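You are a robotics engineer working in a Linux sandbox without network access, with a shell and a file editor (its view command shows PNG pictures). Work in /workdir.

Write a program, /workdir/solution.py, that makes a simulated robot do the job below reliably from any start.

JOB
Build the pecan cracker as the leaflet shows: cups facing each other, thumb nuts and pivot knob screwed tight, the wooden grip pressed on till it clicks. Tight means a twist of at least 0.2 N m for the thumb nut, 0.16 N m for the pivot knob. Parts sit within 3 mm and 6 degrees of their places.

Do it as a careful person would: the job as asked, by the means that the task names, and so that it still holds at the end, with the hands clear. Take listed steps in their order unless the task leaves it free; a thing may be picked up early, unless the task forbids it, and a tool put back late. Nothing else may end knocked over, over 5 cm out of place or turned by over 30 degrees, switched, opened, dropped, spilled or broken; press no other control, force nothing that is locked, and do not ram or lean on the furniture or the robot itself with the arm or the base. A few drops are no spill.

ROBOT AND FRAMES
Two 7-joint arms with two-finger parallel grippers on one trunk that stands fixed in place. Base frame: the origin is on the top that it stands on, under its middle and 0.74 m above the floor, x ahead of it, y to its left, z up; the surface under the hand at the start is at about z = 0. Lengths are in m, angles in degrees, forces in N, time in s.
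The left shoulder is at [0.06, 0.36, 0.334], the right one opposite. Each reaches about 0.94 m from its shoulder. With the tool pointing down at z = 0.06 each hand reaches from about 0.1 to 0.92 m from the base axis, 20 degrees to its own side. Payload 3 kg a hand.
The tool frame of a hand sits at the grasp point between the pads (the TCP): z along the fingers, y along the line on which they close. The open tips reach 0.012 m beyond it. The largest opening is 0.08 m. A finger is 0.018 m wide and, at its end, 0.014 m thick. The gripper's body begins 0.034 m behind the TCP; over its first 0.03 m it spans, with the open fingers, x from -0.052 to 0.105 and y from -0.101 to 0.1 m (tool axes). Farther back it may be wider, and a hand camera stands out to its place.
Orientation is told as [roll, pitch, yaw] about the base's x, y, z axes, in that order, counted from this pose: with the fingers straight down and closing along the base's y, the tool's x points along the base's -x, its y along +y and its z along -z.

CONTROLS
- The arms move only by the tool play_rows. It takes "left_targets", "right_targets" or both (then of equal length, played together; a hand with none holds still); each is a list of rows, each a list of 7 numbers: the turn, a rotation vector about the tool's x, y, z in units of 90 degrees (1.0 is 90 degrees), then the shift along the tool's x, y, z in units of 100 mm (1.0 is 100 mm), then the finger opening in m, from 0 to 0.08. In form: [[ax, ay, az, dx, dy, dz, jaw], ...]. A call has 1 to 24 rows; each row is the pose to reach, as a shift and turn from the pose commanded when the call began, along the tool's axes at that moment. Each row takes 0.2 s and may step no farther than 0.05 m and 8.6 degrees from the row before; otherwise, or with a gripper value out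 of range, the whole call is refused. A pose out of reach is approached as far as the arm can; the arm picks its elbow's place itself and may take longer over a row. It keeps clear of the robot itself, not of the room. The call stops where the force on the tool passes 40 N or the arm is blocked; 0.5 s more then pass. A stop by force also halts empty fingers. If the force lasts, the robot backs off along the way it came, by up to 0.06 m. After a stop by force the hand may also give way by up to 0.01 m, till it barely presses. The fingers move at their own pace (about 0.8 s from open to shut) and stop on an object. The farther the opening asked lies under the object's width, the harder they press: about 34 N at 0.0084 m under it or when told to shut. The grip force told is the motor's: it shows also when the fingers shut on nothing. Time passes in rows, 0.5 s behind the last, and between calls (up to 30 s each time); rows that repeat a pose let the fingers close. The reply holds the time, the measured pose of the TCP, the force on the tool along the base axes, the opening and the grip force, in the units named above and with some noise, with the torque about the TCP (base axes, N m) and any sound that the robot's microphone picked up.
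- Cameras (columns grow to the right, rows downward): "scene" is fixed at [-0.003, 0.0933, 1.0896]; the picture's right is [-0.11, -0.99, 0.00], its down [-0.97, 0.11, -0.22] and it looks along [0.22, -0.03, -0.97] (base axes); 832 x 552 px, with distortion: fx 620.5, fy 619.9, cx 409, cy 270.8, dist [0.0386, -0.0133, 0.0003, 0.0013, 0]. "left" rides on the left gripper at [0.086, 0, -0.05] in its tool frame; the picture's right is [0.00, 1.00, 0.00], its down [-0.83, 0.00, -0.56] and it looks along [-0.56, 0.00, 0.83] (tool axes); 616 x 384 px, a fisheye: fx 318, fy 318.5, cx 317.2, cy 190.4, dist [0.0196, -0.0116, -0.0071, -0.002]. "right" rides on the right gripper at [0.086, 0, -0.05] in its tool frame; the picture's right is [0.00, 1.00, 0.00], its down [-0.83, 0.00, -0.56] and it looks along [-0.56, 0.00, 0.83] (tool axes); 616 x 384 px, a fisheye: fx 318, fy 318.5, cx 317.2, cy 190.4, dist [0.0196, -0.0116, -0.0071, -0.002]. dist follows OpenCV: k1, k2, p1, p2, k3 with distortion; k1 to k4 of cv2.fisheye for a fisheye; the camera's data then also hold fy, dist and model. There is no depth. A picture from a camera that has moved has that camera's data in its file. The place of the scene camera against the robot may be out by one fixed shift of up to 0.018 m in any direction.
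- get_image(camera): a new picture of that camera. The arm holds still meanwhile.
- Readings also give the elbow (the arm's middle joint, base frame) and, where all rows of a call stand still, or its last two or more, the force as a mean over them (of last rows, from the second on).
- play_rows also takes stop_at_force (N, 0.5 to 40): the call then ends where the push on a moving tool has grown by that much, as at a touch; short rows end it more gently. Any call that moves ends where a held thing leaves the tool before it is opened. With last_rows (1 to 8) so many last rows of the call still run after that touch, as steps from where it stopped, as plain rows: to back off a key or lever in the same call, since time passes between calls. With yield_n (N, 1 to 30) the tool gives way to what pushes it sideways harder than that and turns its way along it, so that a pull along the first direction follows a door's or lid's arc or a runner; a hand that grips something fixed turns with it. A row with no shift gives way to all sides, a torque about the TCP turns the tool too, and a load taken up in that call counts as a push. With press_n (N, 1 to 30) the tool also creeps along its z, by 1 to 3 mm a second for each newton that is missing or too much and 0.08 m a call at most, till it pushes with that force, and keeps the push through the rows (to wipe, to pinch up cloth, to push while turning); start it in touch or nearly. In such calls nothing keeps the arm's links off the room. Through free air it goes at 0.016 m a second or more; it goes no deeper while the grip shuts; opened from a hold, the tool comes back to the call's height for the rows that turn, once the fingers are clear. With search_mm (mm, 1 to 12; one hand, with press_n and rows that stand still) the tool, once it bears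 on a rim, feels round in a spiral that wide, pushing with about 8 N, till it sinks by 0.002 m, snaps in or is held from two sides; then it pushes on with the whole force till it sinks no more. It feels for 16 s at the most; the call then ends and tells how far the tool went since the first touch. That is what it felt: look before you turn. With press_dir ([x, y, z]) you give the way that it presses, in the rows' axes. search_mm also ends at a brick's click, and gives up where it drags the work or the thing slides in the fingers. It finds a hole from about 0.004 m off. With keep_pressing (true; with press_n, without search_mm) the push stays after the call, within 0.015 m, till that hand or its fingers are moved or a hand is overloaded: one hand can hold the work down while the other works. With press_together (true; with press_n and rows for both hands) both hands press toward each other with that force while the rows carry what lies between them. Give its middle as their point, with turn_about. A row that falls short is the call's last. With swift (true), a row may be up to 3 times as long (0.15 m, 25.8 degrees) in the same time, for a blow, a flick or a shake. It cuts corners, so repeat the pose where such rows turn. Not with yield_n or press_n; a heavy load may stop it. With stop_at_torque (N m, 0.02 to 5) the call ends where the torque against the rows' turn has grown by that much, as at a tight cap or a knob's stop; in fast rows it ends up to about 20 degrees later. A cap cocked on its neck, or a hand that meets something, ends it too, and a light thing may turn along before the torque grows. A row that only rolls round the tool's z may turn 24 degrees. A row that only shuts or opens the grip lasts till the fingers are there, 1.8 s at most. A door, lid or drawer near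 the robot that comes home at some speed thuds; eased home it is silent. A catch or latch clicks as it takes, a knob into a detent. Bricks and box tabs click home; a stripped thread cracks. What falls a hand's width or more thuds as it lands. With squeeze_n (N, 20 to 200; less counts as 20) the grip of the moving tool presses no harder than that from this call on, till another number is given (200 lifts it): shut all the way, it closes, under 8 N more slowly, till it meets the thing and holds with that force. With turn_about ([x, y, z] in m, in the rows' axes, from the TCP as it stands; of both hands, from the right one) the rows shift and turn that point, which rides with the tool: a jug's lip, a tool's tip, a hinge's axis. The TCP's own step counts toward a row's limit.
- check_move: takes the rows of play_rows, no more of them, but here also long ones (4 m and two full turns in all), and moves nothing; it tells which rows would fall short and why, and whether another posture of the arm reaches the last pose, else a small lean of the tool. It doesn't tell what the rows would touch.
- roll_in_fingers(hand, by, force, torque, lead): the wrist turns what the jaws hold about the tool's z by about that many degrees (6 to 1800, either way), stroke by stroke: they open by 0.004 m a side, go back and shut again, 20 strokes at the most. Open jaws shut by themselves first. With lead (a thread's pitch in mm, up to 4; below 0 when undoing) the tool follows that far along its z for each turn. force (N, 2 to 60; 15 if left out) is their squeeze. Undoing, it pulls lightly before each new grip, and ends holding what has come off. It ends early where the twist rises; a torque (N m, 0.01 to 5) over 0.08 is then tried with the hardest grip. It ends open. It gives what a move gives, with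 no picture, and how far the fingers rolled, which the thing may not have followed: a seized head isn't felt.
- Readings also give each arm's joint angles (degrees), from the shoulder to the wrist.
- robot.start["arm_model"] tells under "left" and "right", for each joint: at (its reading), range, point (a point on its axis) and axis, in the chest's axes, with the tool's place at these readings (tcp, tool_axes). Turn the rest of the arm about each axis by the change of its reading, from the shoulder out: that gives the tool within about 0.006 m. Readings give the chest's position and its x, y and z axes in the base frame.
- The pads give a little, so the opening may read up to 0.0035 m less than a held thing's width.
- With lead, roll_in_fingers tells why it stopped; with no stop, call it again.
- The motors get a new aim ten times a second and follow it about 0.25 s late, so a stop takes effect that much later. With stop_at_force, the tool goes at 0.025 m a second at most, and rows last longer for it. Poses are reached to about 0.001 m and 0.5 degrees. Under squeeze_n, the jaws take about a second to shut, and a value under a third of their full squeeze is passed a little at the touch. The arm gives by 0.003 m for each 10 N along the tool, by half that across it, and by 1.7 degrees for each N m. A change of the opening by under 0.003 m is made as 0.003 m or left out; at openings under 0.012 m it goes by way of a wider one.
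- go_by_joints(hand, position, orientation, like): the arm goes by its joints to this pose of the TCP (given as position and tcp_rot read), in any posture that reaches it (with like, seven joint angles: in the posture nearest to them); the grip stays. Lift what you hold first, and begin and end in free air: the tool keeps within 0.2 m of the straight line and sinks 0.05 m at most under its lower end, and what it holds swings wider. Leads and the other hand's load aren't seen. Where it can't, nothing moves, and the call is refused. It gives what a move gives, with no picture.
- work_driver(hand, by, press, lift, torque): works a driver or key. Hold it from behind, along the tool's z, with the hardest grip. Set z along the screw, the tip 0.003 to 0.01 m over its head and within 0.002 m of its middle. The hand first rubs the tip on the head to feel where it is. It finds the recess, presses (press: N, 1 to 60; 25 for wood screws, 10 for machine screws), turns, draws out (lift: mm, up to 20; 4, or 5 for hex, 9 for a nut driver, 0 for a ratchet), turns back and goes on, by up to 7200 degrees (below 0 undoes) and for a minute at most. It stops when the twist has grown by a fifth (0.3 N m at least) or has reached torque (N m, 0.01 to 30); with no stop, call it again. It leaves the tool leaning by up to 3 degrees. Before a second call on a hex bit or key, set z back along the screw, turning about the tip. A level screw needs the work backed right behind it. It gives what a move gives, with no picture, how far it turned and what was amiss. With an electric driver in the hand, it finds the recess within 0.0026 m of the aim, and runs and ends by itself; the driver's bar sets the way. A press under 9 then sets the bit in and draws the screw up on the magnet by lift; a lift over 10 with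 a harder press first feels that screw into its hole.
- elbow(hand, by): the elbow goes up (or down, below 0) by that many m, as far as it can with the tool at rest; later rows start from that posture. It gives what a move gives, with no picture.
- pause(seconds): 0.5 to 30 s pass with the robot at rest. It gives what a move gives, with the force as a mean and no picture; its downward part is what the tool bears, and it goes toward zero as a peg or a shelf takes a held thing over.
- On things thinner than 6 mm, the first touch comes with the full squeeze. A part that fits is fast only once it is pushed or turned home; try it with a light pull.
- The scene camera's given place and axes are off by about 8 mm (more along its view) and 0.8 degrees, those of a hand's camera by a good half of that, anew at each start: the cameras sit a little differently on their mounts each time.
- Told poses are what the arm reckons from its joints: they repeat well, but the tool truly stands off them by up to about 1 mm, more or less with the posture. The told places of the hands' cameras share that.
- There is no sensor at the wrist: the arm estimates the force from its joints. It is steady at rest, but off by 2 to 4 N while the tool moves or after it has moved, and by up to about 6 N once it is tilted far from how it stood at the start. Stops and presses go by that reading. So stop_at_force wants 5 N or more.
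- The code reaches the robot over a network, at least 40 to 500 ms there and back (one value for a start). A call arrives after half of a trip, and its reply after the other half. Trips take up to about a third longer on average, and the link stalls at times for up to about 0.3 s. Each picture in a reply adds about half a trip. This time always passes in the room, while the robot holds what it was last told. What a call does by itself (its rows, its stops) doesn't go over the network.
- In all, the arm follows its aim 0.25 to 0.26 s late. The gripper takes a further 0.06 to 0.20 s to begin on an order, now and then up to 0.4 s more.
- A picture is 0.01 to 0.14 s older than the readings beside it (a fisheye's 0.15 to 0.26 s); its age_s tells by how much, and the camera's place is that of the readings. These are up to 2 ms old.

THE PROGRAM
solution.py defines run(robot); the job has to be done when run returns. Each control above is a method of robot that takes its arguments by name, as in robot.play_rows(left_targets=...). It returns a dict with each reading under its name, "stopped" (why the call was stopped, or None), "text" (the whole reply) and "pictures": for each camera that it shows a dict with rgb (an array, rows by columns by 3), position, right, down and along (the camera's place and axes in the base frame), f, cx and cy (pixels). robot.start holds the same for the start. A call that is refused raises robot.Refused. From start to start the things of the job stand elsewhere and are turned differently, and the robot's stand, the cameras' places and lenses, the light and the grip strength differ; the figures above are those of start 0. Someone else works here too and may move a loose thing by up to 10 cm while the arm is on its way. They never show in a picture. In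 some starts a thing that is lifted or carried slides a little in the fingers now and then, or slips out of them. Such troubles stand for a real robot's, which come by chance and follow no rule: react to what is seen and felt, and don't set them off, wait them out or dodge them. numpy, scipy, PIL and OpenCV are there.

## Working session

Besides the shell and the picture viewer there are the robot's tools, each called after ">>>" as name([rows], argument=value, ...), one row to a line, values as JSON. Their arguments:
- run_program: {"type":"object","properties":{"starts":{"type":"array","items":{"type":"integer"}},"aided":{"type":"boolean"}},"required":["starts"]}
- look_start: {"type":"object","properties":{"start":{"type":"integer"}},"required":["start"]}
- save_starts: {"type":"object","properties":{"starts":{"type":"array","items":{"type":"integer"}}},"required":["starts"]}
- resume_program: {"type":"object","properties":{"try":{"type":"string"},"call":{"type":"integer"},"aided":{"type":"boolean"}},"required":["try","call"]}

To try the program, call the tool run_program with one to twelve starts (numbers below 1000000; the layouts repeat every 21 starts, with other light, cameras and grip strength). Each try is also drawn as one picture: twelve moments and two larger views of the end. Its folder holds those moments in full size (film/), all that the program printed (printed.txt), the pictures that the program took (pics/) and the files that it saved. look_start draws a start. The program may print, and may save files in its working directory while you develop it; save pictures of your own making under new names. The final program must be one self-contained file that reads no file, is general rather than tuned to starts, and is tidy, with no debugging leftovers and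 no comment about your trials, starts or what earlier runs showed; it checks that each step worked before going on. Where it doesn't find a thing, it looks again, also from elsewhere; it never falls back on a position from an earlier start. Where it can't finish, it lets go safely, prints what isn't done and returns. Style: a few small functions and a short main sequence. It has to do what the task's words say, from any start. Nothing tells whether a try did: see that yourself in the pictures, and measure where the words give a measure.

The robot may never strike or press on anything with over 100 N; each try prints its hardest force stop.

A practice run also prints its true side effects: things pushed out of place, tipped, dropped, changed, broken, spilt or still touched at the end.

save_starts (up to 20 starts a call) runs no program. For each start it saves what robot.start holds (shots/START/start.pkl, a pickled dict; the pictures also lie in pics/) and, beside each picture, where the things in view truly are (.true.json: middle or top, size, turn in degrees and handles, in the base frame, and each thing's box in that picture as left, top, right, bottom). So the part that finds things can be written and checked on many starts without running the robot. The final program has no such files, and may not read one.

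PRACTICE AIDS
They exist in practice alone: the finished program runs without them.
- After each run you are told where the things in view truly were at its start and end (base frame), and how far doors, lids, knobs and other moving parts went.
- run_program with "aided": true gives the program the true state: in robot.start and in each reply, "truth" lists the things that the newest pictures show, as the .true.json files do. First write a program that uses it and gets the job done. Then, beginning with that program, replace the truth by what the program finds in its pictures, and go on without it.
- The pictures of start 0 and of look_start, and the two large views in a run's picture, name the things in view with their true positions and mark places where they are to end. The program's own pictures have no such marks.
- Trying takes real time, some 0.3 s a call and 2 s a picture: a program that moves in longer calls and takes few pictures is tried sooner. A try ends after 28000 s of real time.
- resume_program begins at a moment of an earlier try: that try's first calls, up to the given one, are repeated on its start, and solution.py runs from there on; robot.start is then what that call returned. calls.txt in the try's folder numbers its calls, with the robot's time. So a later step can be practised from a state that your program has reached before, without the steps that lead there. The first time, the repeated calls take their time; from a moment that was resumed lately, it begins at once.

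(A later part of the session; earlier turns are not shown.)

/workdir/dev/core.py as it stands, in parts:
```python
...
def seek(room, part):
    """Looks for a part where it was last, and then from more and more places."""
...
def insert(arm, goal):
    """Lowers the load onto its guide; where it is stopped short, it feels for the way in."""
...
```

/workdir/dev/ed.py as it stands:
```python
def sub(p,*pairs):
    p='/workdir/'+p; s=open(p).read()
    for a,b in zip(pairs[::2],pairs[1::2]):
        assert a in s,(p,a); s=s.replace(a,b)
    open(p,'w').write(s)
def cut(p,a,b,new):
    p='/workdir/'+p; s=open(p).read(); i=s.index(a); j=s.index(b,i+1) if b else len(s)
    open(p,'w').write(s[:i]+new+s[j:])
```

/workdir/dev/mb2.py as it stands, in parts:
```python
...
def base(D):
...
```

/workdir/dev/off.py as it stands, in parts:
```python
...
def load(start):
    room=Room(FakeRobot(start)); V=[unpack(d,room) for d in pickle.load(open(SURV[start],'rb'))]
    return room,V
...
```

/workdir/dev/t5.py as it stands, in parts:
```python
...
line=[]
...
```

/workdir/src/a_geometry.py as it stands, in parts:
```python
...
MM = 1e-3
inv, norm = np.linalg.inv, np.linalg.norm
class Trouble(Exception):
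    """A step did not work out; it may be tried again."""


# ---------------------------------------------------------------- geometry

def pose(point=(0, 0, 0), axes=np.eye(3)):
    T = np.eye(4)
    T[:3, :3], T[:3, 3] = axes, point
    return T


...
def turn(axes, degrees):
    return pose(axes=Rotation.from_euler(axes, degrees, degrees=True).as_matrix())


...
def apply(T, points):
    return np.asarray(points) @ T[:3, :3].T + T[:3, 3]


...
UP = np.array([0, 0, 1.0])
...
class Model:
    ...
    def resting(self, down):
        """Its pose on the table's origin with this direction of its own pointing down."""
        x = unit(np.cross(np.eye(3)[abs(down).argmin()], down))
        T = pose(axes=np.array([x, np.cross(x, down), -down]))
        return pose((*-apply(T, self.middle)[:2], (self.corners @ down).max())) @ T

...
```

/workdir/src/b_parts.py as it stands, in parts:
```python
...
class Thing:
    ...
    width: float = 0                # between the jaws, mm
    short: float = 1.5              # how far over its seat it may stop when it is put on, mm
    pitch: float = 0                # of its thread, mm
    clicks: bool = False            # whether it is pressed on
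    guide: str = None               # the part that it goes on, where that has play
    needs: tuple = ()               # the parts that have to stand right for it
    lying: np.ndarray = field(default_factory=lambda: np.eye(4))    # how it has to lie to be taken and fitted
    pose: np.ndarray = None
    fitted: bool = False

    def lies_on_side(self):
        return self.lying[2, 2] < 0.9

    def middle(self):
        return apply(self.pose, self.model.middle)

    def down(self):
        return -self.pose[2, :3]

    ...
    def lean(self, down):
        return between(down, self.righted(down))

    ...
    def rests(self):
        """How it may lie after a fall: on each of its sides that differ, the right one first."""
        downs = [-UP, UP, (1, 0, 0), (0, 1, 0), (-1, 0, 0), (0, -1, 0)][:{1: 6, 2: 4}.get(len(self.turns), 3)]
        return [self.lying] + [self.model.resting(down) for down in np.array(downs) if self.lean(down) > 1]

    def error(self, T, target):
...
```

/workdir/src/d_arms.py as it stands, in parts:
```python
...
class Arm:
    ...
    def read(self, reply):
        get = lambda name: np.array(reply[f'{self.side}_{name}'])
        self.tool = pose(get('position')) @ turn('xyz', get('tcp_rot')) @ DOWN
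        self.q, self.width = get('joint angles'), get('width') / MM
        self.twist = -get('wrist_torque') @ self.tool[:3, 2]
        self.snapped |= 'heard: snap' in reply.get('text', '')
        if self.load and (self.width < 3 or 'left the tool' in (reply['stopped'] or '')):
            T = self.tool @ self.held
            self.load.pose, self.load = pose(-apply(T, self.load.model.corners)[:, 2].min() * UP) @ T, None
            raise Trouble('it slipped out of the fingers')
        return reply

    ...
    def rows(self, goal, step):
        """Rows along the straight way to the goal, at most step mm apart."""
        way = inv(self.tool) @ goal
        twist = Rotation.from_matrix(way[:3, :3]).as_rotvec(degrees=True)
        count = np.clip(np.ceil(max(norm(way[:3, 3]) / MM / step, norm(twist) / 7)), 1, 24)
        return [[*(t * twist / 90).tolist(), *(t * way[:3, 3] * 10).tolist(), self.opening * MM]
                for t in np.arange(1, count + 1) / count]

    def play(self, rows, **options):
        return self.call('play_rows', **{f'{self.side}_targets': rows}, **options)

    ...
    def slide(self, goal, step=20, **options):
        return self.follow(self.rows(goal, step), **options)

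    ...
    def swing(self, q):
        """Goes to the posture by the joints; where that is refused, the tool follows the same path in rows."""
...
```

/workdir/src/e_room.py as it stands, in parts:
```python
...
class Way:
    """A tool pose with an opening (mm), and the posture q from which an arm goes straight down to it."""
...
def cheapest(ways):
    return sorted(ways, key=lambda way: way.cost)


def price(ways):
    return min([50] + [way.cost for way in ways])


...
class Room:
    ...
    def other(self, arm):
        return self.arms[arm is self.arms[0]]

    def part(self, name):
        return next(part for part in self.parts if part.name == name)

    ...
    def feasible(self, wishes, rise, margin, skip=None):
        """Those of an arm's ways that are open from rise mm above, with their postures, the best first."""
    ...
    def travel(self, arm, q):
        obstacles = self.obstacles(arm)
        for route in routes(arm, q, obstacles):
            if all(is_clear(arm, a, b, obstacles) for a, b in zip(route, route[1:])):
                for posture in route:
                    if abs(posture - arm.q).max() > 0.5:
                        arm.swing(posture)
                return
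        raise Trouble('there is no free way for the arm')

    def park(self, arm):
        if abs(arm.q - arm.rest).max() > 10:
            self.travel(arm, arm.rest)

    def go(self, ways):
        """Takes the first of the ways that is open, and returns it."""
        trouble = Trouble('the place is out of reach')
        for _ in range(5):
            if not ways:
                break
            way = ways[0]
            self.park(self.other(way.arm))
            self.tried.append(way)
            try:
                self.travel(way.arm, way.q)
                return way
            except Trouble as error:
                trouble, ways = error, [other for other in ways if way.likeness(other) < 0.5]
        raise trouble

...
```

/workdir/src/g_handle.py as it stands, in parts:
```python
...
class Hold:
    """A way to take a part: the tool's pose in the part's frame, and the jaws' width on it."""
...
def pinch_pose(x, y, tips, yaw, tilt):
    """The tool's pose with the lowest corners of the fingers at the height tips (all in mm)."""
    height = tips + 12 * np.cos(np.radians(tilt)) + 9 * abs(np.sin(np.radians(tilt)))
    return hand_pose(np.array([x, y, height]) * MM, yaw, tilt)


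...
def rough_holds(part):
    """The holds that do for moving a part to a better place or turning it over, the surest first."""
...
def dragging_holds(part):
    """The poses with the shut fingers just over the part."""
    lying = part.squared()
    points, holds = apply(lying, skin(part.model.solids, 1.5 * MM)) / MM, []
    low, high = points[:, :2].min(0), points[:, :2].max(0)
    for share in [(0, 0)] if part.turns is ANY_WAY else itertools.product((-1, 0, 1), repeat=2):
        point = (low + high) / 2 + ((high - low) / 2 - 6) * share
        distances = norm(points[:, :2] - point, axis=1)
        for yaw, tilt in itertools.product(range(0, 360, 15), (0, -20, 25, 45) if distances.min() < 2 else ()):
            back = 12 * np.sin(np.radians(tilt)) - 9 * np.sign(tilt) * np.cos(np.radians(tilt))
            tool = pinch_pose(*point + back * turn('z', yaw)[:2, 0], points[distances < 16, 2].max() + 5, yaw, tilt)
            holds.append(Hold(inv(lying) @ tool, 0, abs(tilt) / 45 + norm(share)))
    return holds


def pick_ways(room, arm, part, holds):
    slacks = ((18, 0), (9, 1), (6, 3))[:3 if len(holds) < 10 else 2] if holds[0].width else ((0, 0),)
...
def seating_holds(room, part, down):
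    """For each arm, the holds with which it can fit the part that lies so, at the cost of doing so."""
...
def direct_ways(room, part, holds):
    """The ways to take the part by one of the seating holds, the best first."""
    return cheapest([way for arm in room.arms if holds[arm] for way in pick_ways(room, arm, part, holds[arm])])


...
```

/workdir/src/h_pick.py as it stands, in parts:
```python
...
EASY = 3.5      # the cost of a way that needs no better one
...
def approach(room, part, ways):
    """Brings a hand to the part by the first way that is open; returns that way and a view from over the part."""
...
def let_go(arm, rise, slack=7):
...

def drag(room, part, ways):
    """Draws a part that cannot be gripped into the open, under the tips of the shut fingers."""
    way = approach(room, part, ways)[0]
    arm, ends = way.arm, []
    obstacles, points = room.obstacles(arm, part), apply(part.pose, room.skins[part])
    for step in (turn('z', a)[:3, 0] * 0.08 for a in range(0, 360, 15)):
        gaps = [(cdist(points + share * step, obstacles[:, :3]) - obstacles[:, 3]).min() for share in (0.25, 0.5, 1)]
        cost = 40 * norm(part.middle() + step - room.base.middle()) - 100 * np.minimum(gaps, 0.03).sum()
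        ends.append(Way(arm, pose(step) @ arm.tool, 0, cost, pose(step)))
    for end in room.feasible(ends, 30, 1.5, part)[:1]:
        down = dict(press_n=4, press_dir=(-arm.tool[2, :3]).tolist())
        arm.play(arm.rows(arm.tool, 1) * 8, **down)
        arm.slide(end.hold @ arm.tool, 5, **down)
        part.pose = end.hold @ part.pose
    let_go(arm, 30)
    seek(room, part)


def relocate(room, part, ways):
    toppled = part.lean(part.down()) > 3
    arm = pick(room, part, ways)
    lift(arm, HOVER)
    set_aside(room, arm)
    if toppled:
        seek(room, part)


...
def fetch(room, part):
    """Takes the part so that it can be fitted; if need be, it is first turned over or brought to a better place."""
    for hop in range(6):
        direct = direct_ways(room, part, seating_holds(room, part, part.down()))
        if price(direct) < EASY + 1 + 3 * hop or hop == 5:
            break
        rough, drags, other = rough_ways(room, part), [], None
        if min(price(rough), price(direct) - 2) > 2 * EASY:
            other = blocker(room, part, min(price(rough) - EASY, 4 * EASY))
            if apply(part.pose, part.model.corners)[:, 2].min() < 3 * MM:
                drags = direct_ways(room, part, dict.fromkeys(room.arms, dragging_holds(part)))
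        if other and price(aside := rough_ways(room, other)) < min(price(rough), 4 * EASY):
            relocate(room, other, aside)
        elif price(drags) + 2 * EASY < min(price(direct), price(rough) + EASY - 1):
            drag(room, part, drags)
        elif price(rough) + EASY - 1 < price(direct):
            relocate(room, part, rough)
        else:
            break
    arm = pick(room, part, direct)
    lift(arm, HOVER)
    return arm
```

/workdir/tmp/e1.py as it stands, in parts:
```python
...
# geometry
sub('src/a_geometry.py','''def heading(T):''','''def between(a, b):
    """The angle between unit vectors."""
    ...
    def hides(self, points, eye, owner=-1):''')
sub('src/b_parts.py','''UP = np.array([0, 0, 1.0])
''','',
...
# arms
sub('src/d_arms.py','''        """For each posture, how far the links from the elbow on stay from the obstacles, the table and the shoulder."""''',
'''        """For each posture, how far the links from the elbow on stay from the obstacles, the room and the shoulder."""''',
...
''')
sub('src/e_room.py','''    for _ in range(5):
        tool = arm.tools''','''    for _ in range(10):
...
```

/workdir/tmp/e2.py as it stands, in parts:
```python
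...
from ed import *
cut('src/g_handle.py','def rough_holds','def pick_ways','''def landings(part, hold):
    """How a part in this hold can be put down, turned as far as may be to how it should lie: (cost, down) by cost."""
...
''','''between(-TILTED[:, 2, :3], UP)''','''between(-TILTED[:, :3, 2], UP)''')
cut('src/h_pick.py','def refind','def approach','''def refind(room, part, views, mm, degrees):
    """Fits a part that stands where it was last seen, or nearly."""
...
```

```bash
cd /workdir; for f in dev/build.py dev/spy.py dev/x_drop.py dev/sum.sh dev/lg.sh dev/off.py dev/t5.py dev/t20.py dev/ed.py; do echo "### $f"; cat $f; done
```

```text
### dev/build.py
import sys,glob,os
src='\n\n'.join(open(f).read() for f in sorted(glob.glob('/workdir/src/*.py')))
open('/workdir/dev/core.py','w').write(src)
extra=''
for f in sys.argv[1:]:
    if f.endswith('.py'): extra+='\n\n'+open(f).read()
    elif f.endswith('.pkl'): extra+='\n\nRESUME=%r\n'%open(f,'rb').read()
if sys.argv[1:]: open('/workdir/solution.py','w').write(src+extra)
print(len(src.splitlines()),'lines')
### dev/spy.py
import pickle,time,sys,traceback,os
np.set_printoptions(suppress=True,linewidth=200,precision=2)
LOG=open('log.txt','w',buffering=1)
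def log(*a): print(*a,file=LOG)
NAMES={'cracker base':'base','shell pan':'shell pan','anvil block':'anvil','ram bar':'ram','keeper plate':'keeper plate','pivot spacer':'spacer','cracker lever':'lever','toggle link':'toggle link','shell guard':'shell guard','thumb nut':'thumb nut','pivot knob':'pivot knob','lever grip':'grip','leaflet':'leaflet'}
G=type('G',(),{})(); G.room=None; G.spy=None; G.pic=0; G.depth=0
def fmt(T): return '%s %s'%((T[:3,3]*1e3).round(1),Rotation.from_matrix(T[:3,:3]).as_euler('xyz',degrees=True).round(1))
class Spy:
    def __init__(s,r,start=None,n=0): s.r=r; s.start=start or r.start; s.Refused=r.Refused; s.last=r.start; s.n=n; s.side='left'; G.spy=s
    def __getattr__(s,n):
        def f(**k):
            s.n+=1
            try: r=getattr(s.r,n)(**k)
            except s.Refused as e: s.n-=1; log('  REFUSED',s.n,n,str(e)[:300]); raise
            s.last=r
            if n not in('get_image','pause') or k.get('seconds',0)>.5:
                side=s.side=k.get('hand') or ('left' if 'left_targets' in k else 'right' if 'right_targets' in k else s.side)
                L=[l for l in r['text'].splitlines() if not l.startswith(('left_','right_','chest','left joints','right joints','time_s','truth','every row','stops so far'))]
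                o={a:b for a,b in k.items() if a not in('left_targets','right_targets','hand','position','orientation','like')}
                rows=k.get(side+'_targets')
                log('    >',s.n,'%.0fs'%r['time_s'],side[0],n,('%dx%s'%(len(rows),(np.array(rows[-1][3:6])*100).round(1)) if rows else ''),o or '','@',(np.array(r[side+'_position'])*1e3).round(1),r[side+'_tcp_rot'],'w%.1f'%(r[side+'_width']*1e3),'F',r[side+'_contact_force'],'T',r[side+'_wrist_torque'][2],(np.array(r[side+'_joint angles']).round().astype(int).tolist() if L or n=='go_by_joints' else ''),' | '.join(L)[:600])
            return r
        return f
def pack(v,**k):
    L=dict(v.lens); L['png']=cv2.imencode('.jpg',L.pop('rgb'),[cv2.IMWRITE_JPEG_QUALITY,97,cv2.IMWRITE_JPEG_SAMPLING_FACTOR,cv2.IMWRITE_JPEG_SAMPLING_FACTOR_444])[1]
    return dict(lens=L,side=v.arm.side,tool=v.tool,q=v.arm.q,width=v.arm.width,**k)
def things(room): return [room.base,room.leaflet,*room.parts]
def state(room):
    return dict(n=G.spy.n,things=[{k:v for k,v in vars(t).items() if k in('pose','fitted','lying')} for t in things(room)],
        arms=[{**{k:getattr(a,k) for k in('mount','opening','held','tool','q','width')},'load':room.parts.index(a.load) if a.load else None} for a in room.arms])
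def restore(room,st):
    for t,d in zip(things(room),st['things']): vars(t).update(d)
    for a,d in zip(room.arms,st['arms']): vars(a).update(d); a.load=None if d['load'] is None else room.parts[d['load']]
os.makedirs('v',exist_ok=True)
_look=Arm.look
def look(self):
    v=_look(self); G.truth=G.spy.last.get('truth') or []; v.n=G.spy.n; log('    look',v.n,self.side)
    pickle.dump(pack(v,state=state(G.room),truth=G.spy.last.get('truth')),open('v/%d.pkl'%v.n,'wb')); return v
Arm.look=look
_init=Room.__init__
def init(self,robot): _init(self,robot); G.room=self
Room.__init__=init
_fit=fit
def fit(thing,T,views,mm,degrees,others=(),frame=None):
    R,s=_fit(thing,T,views,mm,degrees,others,frame)
    if not G.depth:
        F=pose(apply(T,thing.model.middle)) if frame is None else frame
        log('   fit',thing.name,[v.n for v in views],mm,'-> %.2f'%s,'moved',fmt(inv(F)@R@inv(T)@F))
    return R,s
_merit=merit_of
def merit_of(thing,T,views,others=()):
    m=_merit(thing,T,views,others)
    if not G.depth: log('   merit',thing.name,'%.2f'%m)
    return m
def trace(name,quiet=False,snap=False):
    if name not in globals(): return
    f=globals()[name]
    def g(*a,**k):
        t=time.process_time(); label=name+' '+' '.join(x.name if isinstance(x,Thing) else x.side if isinstance(x,Arm) else '' for x in a).strip()
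        if snap: pickle.dump(dict(state(G.room),start={k:v for k,v in G.spy.start.items() if k not in('pictures','truth')}),open('v/state%d.pkl'%G.spy.n,'wb'))
        if not G.depth and not quiet: log('#',G.spy.n,label)
        G.depth+=quiet
        try: r=f(*a,**k)
        except Trouble as e: log('!! TROUBLE in',label,':',e); raise
        finally: G.depth-=quiet
        if quiet and not G.depth:
            if name=='best_sighting': log('  ',label,[v.n for v in a[2]],'%.2f'%r[0],r[1] is not None and ((apply(r[1],a[1].model.middle)*1e3).round().tolist(),'lean %.0f'%between(r[1][2,:3],UP),r[1][2,:3].round(2)),'| TRUE',[(t['centre'],t['yaw'],t['tilt']) for t in G.truth if NAMES[t['name']]==a[1].name],'%.1fs'%(time.process_time()-t))
            elif name=='spot': log('  ',label,a[1].pose is not None and (a[1].middle()*1e3).round())
            elif name=='blocker': log('  ',label,r and r.name)
            else: log('  ',label,len(r),[(w.arm.side[0],round(float(w.cost),1),round(w.opening)) for w in r[:3]],'%.1fs'%(time.process_time()-t))
        if name=='measure':
            part=a[1]; est=apply(part.pose,part.model.middle); ts=[t for t in G.truth if NAMES[t['name']]==part.name]
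            log('   MEASURED',part.name,'%.1f mm %.1f deg'%part.error(part.pose,a[0].seat(part)),fmt(inv(a[0].seat(part))@part.pose),'|',truth_rel(part))
        if name=='calibrate': log('   support %.2f'%r,'mount',fmt(a[1].mount),'base',fmt(a[0].base.pose))
        return r
    globals()[name]=g
for n in 'best_sighting spot direct_ways rough_ways spare_ways blocker'.split(): trace(n,quiet=True)
for n in 'install true_up'.split(): trace(n,snap=True)
for n in 'survey find_base calibrate seek pick set_aside aim insert let_go recover check_hold press_on screw measure centre leave drag spot_all inspect'.split(): trace(n)
def truth_rel(part):
    est=part.middle(); ts=[t for t in G.truth if NAMES[t['name']]==part.name]; b=[t for t in G.truth if t['name']=='cracker base']
    if not ts or not b: return ''
    t=min(ts,key=lambda t:norm(t['centre']-est)); B=pose((*b[0]['centre'][:2],0))@turn('z',b[0]['yaw'])
    return 'TRUE %s yaw %.0f tilt %s'%(((apply(inv(B),t['centre'])-apply(part.seat,part.model.middle))*1e3).round(1),(t['yaw']-b[0]['yaw']+180)%360-180,t['tilt'])
G.truth=[]
_run=run
RESUME=None; MAIN=None
def run(robot):
    t=time.time()
    try:
        if RESUME:
            st=pickle.loads(RESUME); room=Room(Spy(robot,st['start'],st['n'])); restore(room,st); MAIN(room)
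        elif MAIN: MAIN(Room(Spy(robot)))
        else: _run(Spy(robot))
    except Exception as e:
        log(traceback.format_exc()); print('EXC',repr(e))
    log('real %.0f s cpu %.0f s'%(time.time()-t,time.process_time()))
    if G.room and G.room.base.pose is not None:
        log('base',fmt(G.room.base.pose))
        for p in G.room.parts:
            if p.fitted: log(p.name,fmt(inv(G.room.seat(p))@p.pose))
### dev/x_drop.py
G.rng=None; G.dropped=set()
def _rng():
    if G.rng is None: G.rng=np.random.default_rng(int(abs(G.spy.start['left_position'][0])*1e4))
    return G.rng
def _drop(arm,move=None):
    G.dropped.add(arm.load); log('@@ DROP',arm.load.name,(arm.tool[:3,3]*1e3).round())
    arm.opening=min(80,arm.width+12)
    if move is None: arm.play(arm.rows(arm.tool,1))
    else: arm.play(arm.rows(pose(move)@arm.tool,20))
    arm.robot.pause(seconds=1.5)
    if arm.tool[2,3]<0.12: arm.play(arm.rows(shift(z=30)@arm.tool,20))
    arm.jaws(0)
    raise Trouble('drop test: still held')
_lift=lift
def lift(arm,mm):
    _lift(arm,mm); r=_rng()
    if arm.load and arm.load not in G.dropped and r.random()<0.22:
        if r.random()<0.7:
            q,ok=arm.solve((shift(z=20)@arm.tool@turn('xy',(r.uniform(-25,25),r.uniform(-35,35))))[None],arm.q[None])
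            if ok[0] and is_clear(arm,arm.q,q[0],G.room.obstacles(arm)) and arm.gaps(q,G.room.obstacles(arm))>0.02: arm.swing(q[0])
        _drop(arm)
_aim=aim
def aim(room,arm):
    r=_rng()
    if arm.load not in G.dropped and r.random()<0.15:
        w=room.go(seat_ways(room,arm,arm.load,Hold(inv(arm.held),arm.width),-1))
        T=shift(*r.uniform(-35,35,2),15)@arm.tool
        q,ok=arm.solve(T[None],arm.q[None])
        if ok[0] and arm.gaps(q,room.obstacles(arm))>0.015: arm.swing(q[0])
        _drop(arm)
    return _aim(room,arm)
### dev/sum.sh
#!/bin/bash
# sum.sh run : troubles and oddities
for d in /workdir/runs/$1*; do echo "== $(basename $d) $(grep -h '^real' $d/log.txt)"; grep -h "^# .* install\|^# .* true_up\|MEASURED\|!!\|heard\|limit at\|REFUSED\|left the tool\|Error\|search_mm\|blocked" $d/log.txt | python3 -c "
import sys,re
last=None;n=''
out=[]
for l in sys.stdin:
    if 'REFUSED' in l: continue
    l=l.strip()
    if l.startswith('#'): n=l.split()[1]; continue
    if l.startswith('MEASURED'):
        m=re.search(r'([\d.]+) mm ([\d.]+) deg',l); t=re.search(r'TRUE \[(.*)\] yaw (\S+) tilt (\S+)',l)
        big=float(m[1])>1.4 or float(m[2])>1.5 or (t and (max(abs(float(x)) for x in t[1].split())>1.6 or float(t[3])>1))
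        if not big: continue
    if l.startswith('!!'):
        k=l.split(' : ')[-1]
        if k==last: continue
        last=k
    else: last=None
    if l.startswith('>'): l=re.sub(r'@.*?T -?[\d.]+','',l); l=re.sub(r'\{.*\}','{}',l)
    out.append(n+' '+l[:150])
print(*out[:14],sep=chr(10))
"; done
### dev/lg.sh
#!/bin/bash
# lg.sh run [pattern to start from]
f=$(ls -d /workdir/runs/$1* | head -1)/log.txt
sed -n "/${2:-.}/,\$p" $f | grep -v "^    look\|go_by_joints   @" | sed -e 's/stopped in row \([0-9]*\) ([a-z]* hand): the force on the tool changed by as much as was asked; the commanded pose now lies on the row.s line, as far along as the tool got/TOUCH/' -e "s/{'stop_at_force': 8}/sf/" -e 's/play_rows //' -e 's/  */ /g' | sed -e "s/stops so far: [0-9]*, the hardest at [0-9]* N//" | grep -v '^ File\|^ [~^]*$' | cut -c1-${W:-420} | head -${N:-150}
### dev/off.py
import sys,pickle,json,glob,time,os
sys.path.insert(0,'/workdir/dev')
from core import *
import core
np.set_printoptions(suppress=True,linewidth=200,precision=2)
class FakeRobot:
    def __init__(s,start): s.start=pickle.load(open(f'/workdir/shots/{start%21}/start.pkl','rb'))
def unpack(d,room):
    a=room.arms[d['side']=='right']; a.tool,a.q,a.width=d['tool'],d['q'],d['width']
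    L=dict(d['lens']); L['rgb']=cv2.imdecode(L.pop('png'),1); v=View(L,a); v.name=d.get('name'); return v
def tile(ims,n):
    ims=list(ims); h=max(i.shape[0] for i in ims); w=max(i.shape[1] for i in ims)
    ims=[np.pad(i,((0,h-i.shape[0]),(0,w-i.shape[1]),(0,0))) for i in ims]
    while len(ims)%n: ims.append(ims[0]*0)
    return np.vstack([np.hstack(ims[i:i+n]) for i in range(0,len(ims),n)])
def save(im,name='a'): cv2.imwrite(f'/workdir/tmp/{name}.jpg',im,[cv2.IMWRITE_JPEG_QUALITY,92])
NAMES={'cracker base':'base','shell pan':'shell pan','anvil block':'anvil','ram bar':'ram','keeper plate':'keeper plate','pivot spacer':'spacer','cracker lever':'lever','toggle link':'toggle link','shell guard':'shell guard','thumb nut':'thumb nut','pivot knob':'pivot knob','lever grip':'grip','leaflet':'leaflet'}
OFFS={'anvil':shift(-5),'ram':shift(5),'lever':shift(0,72),'grip':turn('z',180)}
def true_things(start):
    T={}
    for f in glob.glob(f'/workdir/shots/{start%21}/pics/*.true.json'):
        for t in json.load(open(f))['things']: T[t['name'],tuple(t['centre'])]=t
    return [(NAMES[t['name']],pose((*t['centre'][:2],0))@turn('z',t['yaw'])@OFFS.get(NAMES[t['name']],np.eye(4))) for t in T.values()]
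def set_truth(room,start):
    for th in (room.base,room.leaflet,*room.parts): th.pose=None; th.fitted=False
    for n,T in true_things(start):
        th=[t for t in (room.base,room.leaflet,*room.parts) if t.name==n and t.pose is None][0]; th.pose=T@th.lying
def overlay(view,items,s=2,crop=None,others=()):
    im=cv2.resize(view.lens['rgb'][:,:,::-1],None,fx=s,fy=s,interpolation=cv2.INTER_CUBIC); uv=None
    for k,(th,T) in enumerate(items):
        o=Outline(view,th,lambda x:inv(view.camera)@T,np.zeros(1),others)
        if uv is None: uv=view.pixels(apply(T,th.model.middle))
        for u in (o.at+.5)*s-.5: cv2.circle(im,(int(u[0]*16),int(u[1]*16)),12,[(255,0,255),(0,255,255),(255,255,0)][k%3],-1,cv2.LINE_AA,4)
    if crop: im=cv2.getRectSubPix(im,crop,tuple(float(c) for c in np.clip(uv,0,(615,383))*s))
    return im[::-1,::-1]
SURV={int(f.split('start')[1].split('/')[0]):f for f in sorted(glob.glob('/workdir/runs/01[01]_*/views.pkl'))}
def load(start):
    room=Room(FakeRobot(start)); V=[unpack(d,room) for d in pickle.load(open(SURV[start],'rb'))]
    return room,V
def why(tool,boxes,balls,ref=np.eye(4)):
    local=apply(inv(tool),balls[:,:3]); d=norm(np.maximum(abs(local[:,None]-boxes[0])-boxes[1],0),axis=2)-balls[:,3:]
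    i,j=np.unravel_index(d.argmin(),d.shape); return 'gap %.1f box %d at %s'%(d[i,j]*1e3,j,apply(inv(ref),balls[i,:3])*1e3)
def things(room): return [room.base,room.leaflet,*room.parts]
def restore(room,st):
    for t,d in zip(things(room),st['things']): vars(t).update(d)
    for a,d in zip(room.arms,st['arms']): vars(a).update(d); a.load=None if d['load'] is None else room.parts[d['load']]
def rundir(run): return sorted(glob.glob('/workdir/runs/%s*'%run))[0]
def at(run,n,room=None):
    d=rundir(run); room=room or Room(FakeRobot(int(d.split('start')[1])))
    p=pickle.load(open(f'{d}/v/{n}.pkl','rb')); restore(room,p['state']); v=unpack(p,room); v.n=n; v.truth=p.get('truth'); return room,v
def fmt(T): return '%s %s'%((T[:3,3]*1e3).round(1),Rotation.from_matrix(T[:3,:3]).as_euler('xyz',degrees=True).round(1))
def state_at(run,n):
    d=rundir(run); st=pickle.load(open(f'{d}/v/state{n}.pkl','rb'))
    r=FakeRobot(0); r.start=st['start']; room=Room(r); restore(room,st); return room
def which(room,arm,q):
    ob=room.obstacles(arm,parked=True); b=arm.balls(q[None])[0]; j=arm.shape[:,0]; tall=ob[ob[:,2]>.04]
    d=cdist(b[j>2,:3],tall[:,:3])-tall[:,3]-b[j>2,3:]; i,k=np.unravel_index(d.argmin(),d.shape)
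    hb=hand_boxes(40); hg=gap_to_boxes(arm.tools(q[None]),hb,ob[ob[:,3]>.03])
    return 'link gap %.0f joint %d at %s vs %s hand gap %.0f'%(d[i,k]*1e3,j[j>2][i],(b[j>2][i]*1e3).round(),(tall[k]*1e3).round(),hg[0]*1e3)
### dev/t5.py
from off import *
# kinematic dry run of the planner on the true layouts
def swing(self,q): self.q=np.array(q); self.tool=self.tools(self.q[None])[0]; core.SW+=1
Arm.swing=swing; core.SW=0
def goto(arm,T): q,ok=arm.solve(T[None],arm.q[None]); arm.swing(q[0]); arm.tool=T
line=[]
def pick(room,part,ways):
    way=room.go(ways); arm=way.arm; goto(arm,way.goal); arm.load=part; arm.held=inv(arm.tool)@part.pose; arm.width=way.hold.width
    core.LAST=way; return arm
def lift(arm,mm): goto(arm,shift(z=mm)@arm.tool)
def set_aside(room,arm):
    s=room.go(spare_ways(room,arm,landings(arm.load,Hold(inv(arm.held),arm.width))[0][1])); p=arm.load; p.pose=s.hold; arm.load=None; arm.width+=10
    line.append(f'{p.name.split()[-1][:4].upper()}[{arm.side[0]}{core.LAST.cost:.1f}>{s.cost:.1f}]')
def approach(room,part,ways):
    way=room.go(ways); goto(way.arm,way.goal); way.arm.width=0; line.append(f'DRAG-{part.name.split()[-1][:4]}[{way.arm.side[0]}{way.cost:.1f}]'); return way,None
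Arm.play=lambda *a,**k:None
Arm.slide=lambda s,g,*a,**k:goto(s,g)
core.let_go=lambda arm,rise:goto(arm,shift(z=rise)@arm.tool)
core.seek=lambda *a:None
core.pick,core.lift,core.set_aside,core.approach=pick,lift,set_aside,approach
def job(st):
    room=Room(FakeRobot(st)); set_truth(room,st); t0=time.time(); line.clear(); core.SW=0
    for a in room.arms: a.swing(a.rest)
    for p in room.parts:
        n=p.name.split()[-1][:4]
        try:
            if p.pose is None: raise Trouble('unseen')
            arm=fetch(room,p); w=core.LAST
            if w.cost>4: line.append(f'{n}:{arm.side[0]}{w.cost:.1f}')
            s=room.go(seat_ways(room,arm,p,Hold(inv(arm.held),arm.width),-1))
            if s.cost>3.5: line.append(f'{n}-seat:{s.cost:.1f}')
            arm.load=None; arm.width+=8
        except Trouble as e:
            line.append(f'!!{n}:{e}!!')
            for a in room.arms: a.load=None
        p.pose=room.seat(p); p.fitted=True; room.tried=[]
    print(st,*line,'%d swings %.0fs'%(core.SW,time.time()-t0),flush=True)
if __name__=='__main__':
    for st in [int(a) for a in sys.argv[1:]] or range(21): job(st)
### dev/t20.py
from off import *
def test(run,ns,pi,cells_at=None):
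    room=None; V=[]
    for n in ns:
        room,v=at(run,n,room); V.append(v)
    part=room.parts[pi]; tr=[t for t in (V[-1].truth or []) if NAMES[t['name']]==part.name]
    c=np.array(tr[0]['centre']) if tr else part.middle()
    t=time.time(); m,T=best_sighting(room,part,V,patch(c,0.14))
    print(run,ns,part.name,'%.2f'%m,T is not None and ((apply(T,part.model.middle)*1e3).round(),fmt(T)),'TRUE',[(t['centre'],t['yaw'],t['tilt']) for t in tr],'%.1fs'%(time.time()-t),flush=True)
    return room,V,part,T
if __name__=='__main__':
    import os
    print(sorted(int(f[:-4]) for f in os.listdir(rundir('027_start1')+'/v') if f[0]!='s')[20:70])
    print(sorted(int(f[:-4]) for f in os.listdir(rundir('027_start8')+'/v') if f[0]!='s')[40:70])
    for ns in ([196],[208],[231],[256],[208,231],[231,256]): test('027_start1',ns,2)
    for ns in ([237],[243],[237,243]): test('027_start8',ns,2)
### dev/ed.py
def sub(p,*pairs):
    p='/workdir/'+p; s=open(p).read()
    for a,b in zip(pairs[::2],pairs[1::2]):
        assert a in s,(p,a); s=s.replace(a,b)
    open(p,'w').write(s)
def cut(p,a,b,new):
    p='/workdir/'+p; s=open(p).read(); i=s.index(a); j=s.index(b,i+1) if b else len(s)
    open(p,'w').write(s[:i]+new+s[j:])
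```

```bash
cd /workdir; ls shots/20/pics; grep -c "best_sighting" runs/028_*/log.txt; cat dev/show.py | head -30; cat dev/t23.py
```

```text
000_left.json
000_left.png
000_left.true.json
000_right.json
000_right.png
000_right.true.json
000_scene.json
000_scene.png
000_scene.true.json
runs/028_start0/log.txt:14
runs/028_start10/log.txt:8
runs/028_start13/log.txt:7
runs/028_start16/log.txt:10
runs/028_start18/log.txt:15
runs/028_start20/log.txt:48
runs/028_start4/log.txt:54
runs/028_start5/log.txt:4
import sys; sys.path.insert(0,'/workdir/dev')
from off import *
# show.py run n n n ... [-p] (plain) ; overlays base, fitted, load, loose parts
run=sys.argv[1]; ims=[]; plain='-p' in sys.argv; s=1 if '-s' in sys.argv else 1.5
for n in [a for a in sys.argv[2:] if a[0]!='-']:
    room,v=at(run,n)
    items=[(t,t.pose) for t in things(room) if t.pose is not None and t is not v.arm.load and t is not room.leaflet and norm(t.middle()-v.tool[:3,3])<0.25]+v.load
    items=[] if plain else [(t,T) for t,T in items if v.shows(apply(T,t.model.points),t).any()]
    im=overlay(v,items,s,others=[room.base]+room.fitted() if room.base.pose is not None else []).copy()
    cv2.putText(im,str(n),(5,20),0,.7,(0,255,255),2); ims.append(im)
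save(tile(ims,min(len(ims),2 if s>1 else 3)))
from t5 import *
import t5
from scipy.spatial import ConvexHull
def tumble(part):
    """rolls the convex hull to rest"""
    P=skin(part.model.solids,1.5*MM); c=P.mean(0); H=part.model.corners; d=part.down()
    for _ in range(3000):
        tip=H[(H@d).argmax()]-c; g=tip-(tip@d)*d
        d=unit(d-0.002*unit(g))
    return d
def seek(room,part):
    d=tumble(part); R=Rotation.align_vectors([part.down()],[d])[0].as_matrix()
    m=part.middle(); T=part.pose@pose(axes=R); T[:2,3]+=(m-apply(T,part.model.middle))[:2]; T[2,3]-=apply(T,part.model.corners)[:,2].min()
    line.append('(lean %.0f->%.0f)'%(part.lean(part.down()),part.lean(d)))
    if part.lean(d)<1.5: T=pose(T[:3,3])@turn('z',heading(T@inv(part.model.resting(part.righted(d)))))@pose(axes=part.model.resting(part.righted(d))[:3,:3])
    part.pose=T
core.seek=seek
def set_aside(room,arm):
    L=landings(arm.load,Hold(inv(arm.held),arm.width))
    options=(spare_ways(room,arm,down) for _,down in L[:15:3])
    s=room.go(next(filter(None,options),[])); p=arm.load; p.pose=s.hold; arm.load=None; arm.width+=10
    h=core.LAST; e=Rotation.from_matrix((h.goal@DOWN)[:3,:3]).as_euler('xyz',degrees=True)[1]; e2=Rotation.from_matrix((s.goal@DOWN)[:3,:3]).as_euler('xyz',degrees=True)[1]
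    line.append(f'[{arm.side[0]}{h.cost:.1f} w{h.hold.width:.0f} t{e:.0f}>t{e2:.0f} {s.cost:.1f} fall{apply(s.goal@arm.held,p.model.corners)[:,2].min()*1e3:.0f}]')
core.set_aside=set_aside
if __name__=='__main__':
  for pi in map(int,sys.argv[1:]):
    for k in range(1,len(kit()[pi].rests())):
        room=Room(FakeRobot(4)); set_truth(room,4); line.clear(); t0=time.time()
        for a in room.arms: a.swing(a.rest)
        for p in room.parts[:pi]: p.pose=room.seat(p); p.fitted=True
        p=room.parts[pi]; pt=next(spare_places(room,p)); p.pose=pose(pt)@turn('z',40)@p.rests()[k]; d=p.down()
        seek(room,p)
        try: arm=fetch(room,p); line.append('OK %.1f'%core.LAST.cost)
        except Trouble as e: line.append(f'!!{e}')
        print(p.name,d.round(),*line,'%.0fs'%(time.time()-t0),flush=True)
```

View /workdir/shots/20/pics/000_scene.png

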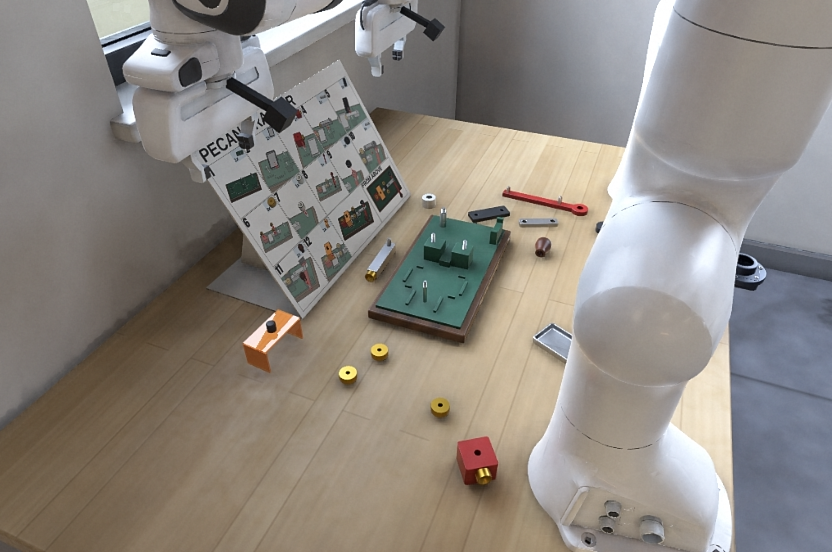

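```bash
cd /workdir; ls -d runs/*start20; for d in runs/*start20; do echo == $d; grep -h "ram" $d/log.txt | grep -v "best_sighting\|fit \|merit\|direct_ways\|inspect\|seek" | cut -c1-170 | head -24; done 2>/dev/null | tail -64
```

```text
runs/011_start20
runs/028_start20
== runs/011_start20
== runs/028_start20
   spot ram [468.  72.  17.]
# 242 install ram
   rough_ways ram 24 [('r', 7.0, 26), ('l', 7.0, 26), ('r', 7.1, 26)] 13.9s
   blocker ram None
# 242 drag ram
   rough_ways ram 24 [('l', 7.1, 26), ('l', 7.1, 26), ('l', 7.1, 26)] 12.7s
   blocker ram None
# 258 drag ram
   rough_ways ram 24 [('l', 7.0, 26), ('l', 7.1, 26), ('l', 7.1, 26)] 13.7s
   blocker ram None
# 275 drag ram
   rough_ways ram 16 [('l', 7.4, 26), ('r', 7.5, 26), ('l', 7.6, 26)] 12.3s
   blocker ram None
# 292 drag ram
   rough_ways ram 24 [('r', 7.2, 26), ('l', 7.3, 26), ('r', 7.3, 26)] 14.6s
   blocker ram None
# 309 drag ram
# 327 pick ram
!! TROUBLE in pick ram : the place is out of reach
!! TROUBLE in install ram : the place is out of reach
# 327 recover ram
# 333 install ram
   rough_ways ram 24 [('l', 7.1, 26), ('l', 7.1, 26), ('l', 7.1, 26)] 12.2s
   blocker ram None
```

```bash
cd /workdir; grep -n "ram" runs/028_start20/log.txt | grep -v "fit \|merit\|direct_ways\|inspect\|seek\|blocker" | cut -c1-190 | tail -32
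```

```text
1061:# 763 drag ram
1080:   best_sighting ram [777, 780] 0.81 ([472.0, -9.0, 17.0], 'lean 0', array([-0.,  0.,  1.])) | TRUE [([0.471, -0.01, 0.017], -94.0, 0)] 6.4s
1082:   rough_ways ram 64 [('l', 8.1, 26), ('l', 8.3, 26), ('l', 8.4, 26)] 12.8s
1085:# 780 drag ram
1098:!! TROUBLE in drag ram : the hand met something
1099:!! TROUBLE in install ram : the hand met something
1100:# 790 recover ram
1145:   best_sighting ram [832, 835] 0.79 ([474.0, 74.0, 17.0], 'lean 0', array([-0., -0.,  1.])) | TRUE [([0.473, 0.073, 0.017], -94.0, 0)] 6.7s
1146:# 835 install ram
1148:   rough_ways ram 128 [('r', 10.0, 26), ('r', 10.2, 26), ('r', 10.2, 26)] 22.8s
1151:# 835 drag ram
1169:   best_sighting ram [848, 851] 0.75 ([475.0, 119.0, 17.0], 'lean 0', array([-0., -0.,  1.])) | TRUE [([0.474, 0.118, 0.017], -94.0, 0)] 6.9s
1174:   best_sighting ram [854, 857, 848, 851] 0.71 ([475.0, 119.0, 17.0], 'lean 0', array([-0., -0.,  1.])) | TRUE [([0.474, 0.118, 0.017], -94.0, 0)] 7.7s
1176:   rough_ways ram 164 [('r', 10.3, 26), ('r', 10.3, 26), ('r', 10.6, 26)] 26.2s
1179:# 857 drag ram
1199:   best_sighting ram [872, 875] 0.73 ([476.0, 175.0, 16.0], 'lean 0', array([0., 0., 1.])) | TRUE [([0.476, 0.175, 0.017], -94.0, 0)] 7.4s
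1201:   rough_ways ram 188 [('l', 10.6, 26), ('l', 10.6, 26), ('l', 10.8, 26)] 27.6s
1204:# 875 drag ram
1222:   best_sighting ram [888, 891] 0.70 ([457.0, 250.0, 17.0], 'lean 0', array([ 0., -0.,  1.])) | TRUE [([0.457, 0.249, 0.017], -94.0, 0)] 6.7s
1224:   rough_ways ram 8 [('l', 5.2, 27), ('l', 5.3, 27), ('l', 5.3, 27)] 4.9s
1225:# 891 pick ram
1258:# 915 pick ram
1300:# 943 measure ram
1311:   MEASURED ram 0.6 mm 0.6 deg [-0.1  0.5  0.2] [-0.  -0.1 -0.6] | TRUE [-0.1  0.7  0.3] yaw 0 tilt 0
1312:# 949 true_up ram
2296:# 1695 true_up ram
2297:# 1695 measure ram
2308:   MEASURED ram 0.5 mm 0.3 deg [0.2 0.3 0.1] [-0.   0.  -0.3] | TRUE [ 0.9 -0.3  0.3] yaw -1 tilt 0
2532:# 1844 true_up ram
2533:# 1844 measure ram
2544:   MEASURED ram 0.5 mm 0.5 deg [ 0.3  0.3 -0. ] [-0.1  0.  -0.5] | TRUE [ 0.9 -0.3  0.3] yaw -1 tilt 0
2608:ram [ 0.3  0.3 -0. ] [-0.1  0.  -0.5]
```

```bash
cd /workdir; cp -r src tmp/src_028; export OPENBLAS_NUM_THREADS=1; python3 - <<'E'
import sys; sys.path.insert(0,'dev')
from ed import *
sub('src/e_room.py',
"""                for posture in route:
                    if abs(posture - arm.q).max() > 0.5:
                        arm.swing(posture)
                return
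""",
"""                for posture in route:
                    if abs(posture - arm.q).max() > 0.5:
                        for leg in np.linspace(arm.q, posture, 2 + int(abs(posture - arm.q)[:6].max() / 35))[1:]:
                            arm.swing(leg)
                return
""",
"""            way = ways[0]
            self.park(self.other(way.arm))
""","""            way = ways[0]
            self.park(self.other(way.arm))
""",
"""            except Trouble as error:
                trouble, ways""","""            except Slip:
                raise
            except Trouble as error:
                trouble, ways""")
sub('src/a_geometry.py','''    """A step did not work out; it may be tried again."""
''','''    """A step did not work out; it may be tried again."""


class Slip(Trouble):
    """The load has left the fingers."""
''')
sub('src/d_arms.py',"""            self.load.pose, self.load = pose(-apply(T, self.load.model.corners)[:, 2].min() * UP) @ T, None
            raise Trouble('it slipped out of the fingers')""",
"""            self.load.pose, self.load.fallen = pose(-apply(T, self.load.model.corners)[:, 2].min() * UP) @ T, True
            self.load = None
            raise Slip('it slipped out of the fingers')""")
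sub('src/b_parts.py',"""    fitted: bool = False
""","""    fitted: bool = False
    fallen: bool = False            # whether it has been dropped and not seen since
""",
"""        downs = [-UP, UP, (1, 0, 0), (0, 1, 0), (-1, 0, 0), (0, -1, 0)][:{1: 6, 2: 4}.get(len(self.turns), 3)]
        return [self.lying] + [self.model.resting(down) for down in np.array(downs) if self.lean(down) > 1]
""",
"""        downs = [UP, -UP, (1, 0, 0), (0, 1, 0), (-1, 0, 0), (0, -1, 0)][:{1: 6, 2: 4}.get(len(self.turns), 3)]
        downs = np.array(downs[len(self.model.solids) == 1:])
        return [self.lying] + [self.model.resting(down) for down in downs if self.lean(down) > 1]
""")
sub('src/g_handle.py',"""        distances = norm(points[:, :2] - point, axis=1)
        for yaw, tilt in itertools.product(range(0, 360, 15), (0, -20, 25, 45) if distances.min() < 2 else ()):
            back = 12 * np.sin(np.radians(tilt)) - 9 * np.sign(tilt) * np.cos(np.radians(tilt))
            tool = pinch_pose(*point + back * turn('z', yaw)[:2, 0], points[distances < 16, 2].max() + 5, yaw, tilt)
            holds.append(Hold(inv(lying) @ tool, 0, abs(tilt) / 45 + norm(share)))
""","""        distances = norm(points[:, :2] - point, axis=1)
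        top = points[distances < 16, 2].max(initial=0)
        if distances.min() > 2 or ((distances < 16) & (points[:, 2] > top - 0.5)).sum() < 30:
            continue
        for yaw, tilt in itertools.product(range(0, 360, 15), (0, -20, 25, 45)):
            back = 12 * np.sin(np.radians(tilt)) - 9 * np.sign(tilt) * np.cos(np.radians(tilt))
            tool = pinch_pose(*point + back * turn('z', yaw)[:2, 0], top + 5, yaw, tilt)
            holds.append(Hold(inv(lying) @ tool, 0, abs(tilt) / 45 + norm(share)))
""",'"""The poses with the shut fingers just over the part."""','"""The poses with the shut fingers just over a flat spot of the part."""')
cut('src/h_pick.py','def drag(room','def relocate','''def drag_ends(room, arm, part):
    """Where the fingers over a part can draw it in a straight line; the best place to grip it comes first."""
    was, found = part.pose, []
    seating, rough = seating_holds(room, part, part.down()), dict.fromkeys(room.arms, rough_holds(part)[:30])
    obstacles, points = room.obstacles(arm, part), apply(was, room.skins[part])

    def gap(step):
        return (cdist(points + step, obstacles[:, :3]) - obstacles[:, 3]).min()

    least = min(gap(0), 0.01) - 1.5 * MM
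    directions = [(room.base.pose @ turn('z', a))[:3, 0] for a in range(0, 360, 15)]
    for length in np.arange(1, 7) * 0.04:
        ends = room.feasible([Way(arm, pose(length * d) @ arm.tool, 0, 10 * length, d) for d in directions
                              if min(gap(length * d), gap((length - 0.02) * d)) > least], 30, 1.5, part)
        directions = [end.hold for end in ends]
        for end in ends:
            part.pose = pose(length * end.hold) @ was
            onward = min(price(direct_ways(room, part, seating)), price(direct_ways(room, part, rough)) + EASY - 1, 20)
            found.append(replace(end, cost=end.cost / 2 + onward - 50 * min(gap(length * end.hold), 0.06)))
        if price(found) < EASY + 15 * length - 1:
            break
    part.pose = was
    return cheapest(found)


def drag(room, part, ways):
    """Draws a part that cannot be gripped into the open, under the tips of the shut fingers."""
    arm = approach(room, part, ways)[0].arm
    for end in drag_ends(room, arm, part)[:1]:
        step, down = end.goal @ inv(arm.tool), dict(press_n=4, press_dir=(-arm.tool[2, :3]).tolist())
        arm.play(arm.rows(arm.tool, 1) * 8, **down)
        arm.slide(step @ arm.tool, 5, **down)
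        part.pose = step @ part.pose
    let_go(arm, 30)
    seek(room, part)


''')
sub('src/h_pick.py',"""        elif price(drags) + 2 * EASY < min(""","""        elif price(drags) + 2 * EASY + 2 * hop + min(part.lean(part.down()), 10) < min(""")
E
python3 dev/build.py; cd dev; (python3 t5.py 20 6 9 > ../tmp/d1.txt 2>&1 &  python3 t5.py 15 18 19 > ../tmp/d2.txt 2>&1; wait); cat ../tmp/d1.txt ../tmp/d2.txt
```

```text
1818 lines
Traceback (most recent call last):
  File "/workdir/dev/t5.py", line 39, in <module>
    for st in [int(a) for a in sys.argv[1:]] or range(21): job(st)
                                                           ~~~^^^^
  File "/workdir/dev/t5.py", line 28, in job
    arm=fetch(room,p); w=core.LAST
  File "/workdir/dev/core.py", line 1573, in fetch
    drag(room, part, drags)
    ~~~~^^^^^^^^^^^^^^^^^^^
  File "/workdir/dev/core.py", line 1526, in drag
    for end in drag_ends(room, arm, part)[:1]:
               ~~~~~~~~~^^^^^^^^^^^^^^^^^
  File "/workdir/dev/core.py", line 1510, in drag_ends
    ends = room.feasible([Way(arm, pose(length * d) @ arm.tool, 0, 10 * length, d) for d in directions
  File "/workdir/dev/core.py", line 979, in feasible
    arm = wishes[0].arm
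          ~~~~~~^^^
IndexError: list index out of range
15 DRAG-pan[r1.5] PLAT[l4.7>2.7] GUAR[r1.5>0.7] NUT[r3.5>4.3] GRIP[l1.0>0.6] 179 swings 107s
18 PAN[l3.0>2.5] ANVI[l2.2>1.3] DRAG-ram[r2.6] NUT[r1.9>2.8] 142 swings 115s
19 DRAG-plat[l3.4] SPAC[r3.4>0.5] LEVE[r1.8>0.3] KNOB[r3.5>2.6] GRIP[r0.4>1.6] 153 swings 94s
```

```bash
cd /workdir; export OPENBLAS_NUM_THREADS=1; python3 - <<'E'
import sys; sys.path.insert(0,'dev')
from ed import *
sub('src/e_room.py',"""        arm = wishes[0].arm
""","""        if not wishes:
            return []
        arm = wishes[0].arm
""")
sub('dev/t5.py',"core.seek=lambda *a:None","""core.seek=lambda *a:None
_de=core.drag_ends
def drag_ends(room,arm,part):
    t=time.time(); r=_de(room,arm,part); line.append('(%s %.1f %.0fs)'%(r and ((r[0].goal-arm.tool)[:2,3]*1e3).round(),price(r),time.time()-t)); return r
core.drag_ends=drag_ends""")
E
python3 dev/build.py; cd dev; (python3 t5.py 20 6 9 > ../tmp/d1.txt 2>&1 &  python3 t5.py 15 18 19 > ../tmp/d2.txt 2>&1; wait); cat ../tmp/d1.txt ../tmp/d2.txt
```

```text
1820 lines
20 ANVI[r3.3>1.7] DRAG-ram[r0.5] ([-1. 80.] 19.2 13s) DRAG-ram[r0.5] ([-1. 80.] 19.1 20s) RAM[l7.1>1.4] PLAT[l1.7>1.3] NUT[r1.7>3.0] KNOB[l1.2>2.4] GRIP[l0.6>0.4] 149 swings 230s
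6 DRAG-pan[r4.0] ([152. -49.] 3.1 18s) RAM[r1.1>1.7] plat:l4.1 LINK[r3.3>0.6] 136 swings 92s
9 RAM[r3.0>2.1] PLAT[l6.7>2.0] SPAC[l1.5>1.6] DRAG-knob[l1.0] ([-153.   47.] 18.7 16s) KNOB[l5.9>2.6] LINK[r3.6>2.4] GRIP[l0.6>0.8] 214 swings 190s
15 DRAG-pan[r1.5] ([ 38. -11.] 1.4 7s) PLAT[l4.7>2.7] GUAR[r1.5>0.7] NUT[r3.5>4.3] GRIP[l1.0>0.6] 179 swings 110s
18 PAN[l3.0>2.5] ANVI[l2.2>1.3] DRAG-ram[r2.6] ([ 52. -60.] 1.9 23s) NUT[r1.9>2.8] 142 swings 121s
19 DRAG-plat[l3.4] ([97. 71.] -0.6 10s) SPAC[r3.4>0.5] LEVE[r1.8>0.3] KNOB[r3.5>2.6] GRIP[r0.4>1.6] 153 swings 91s
```

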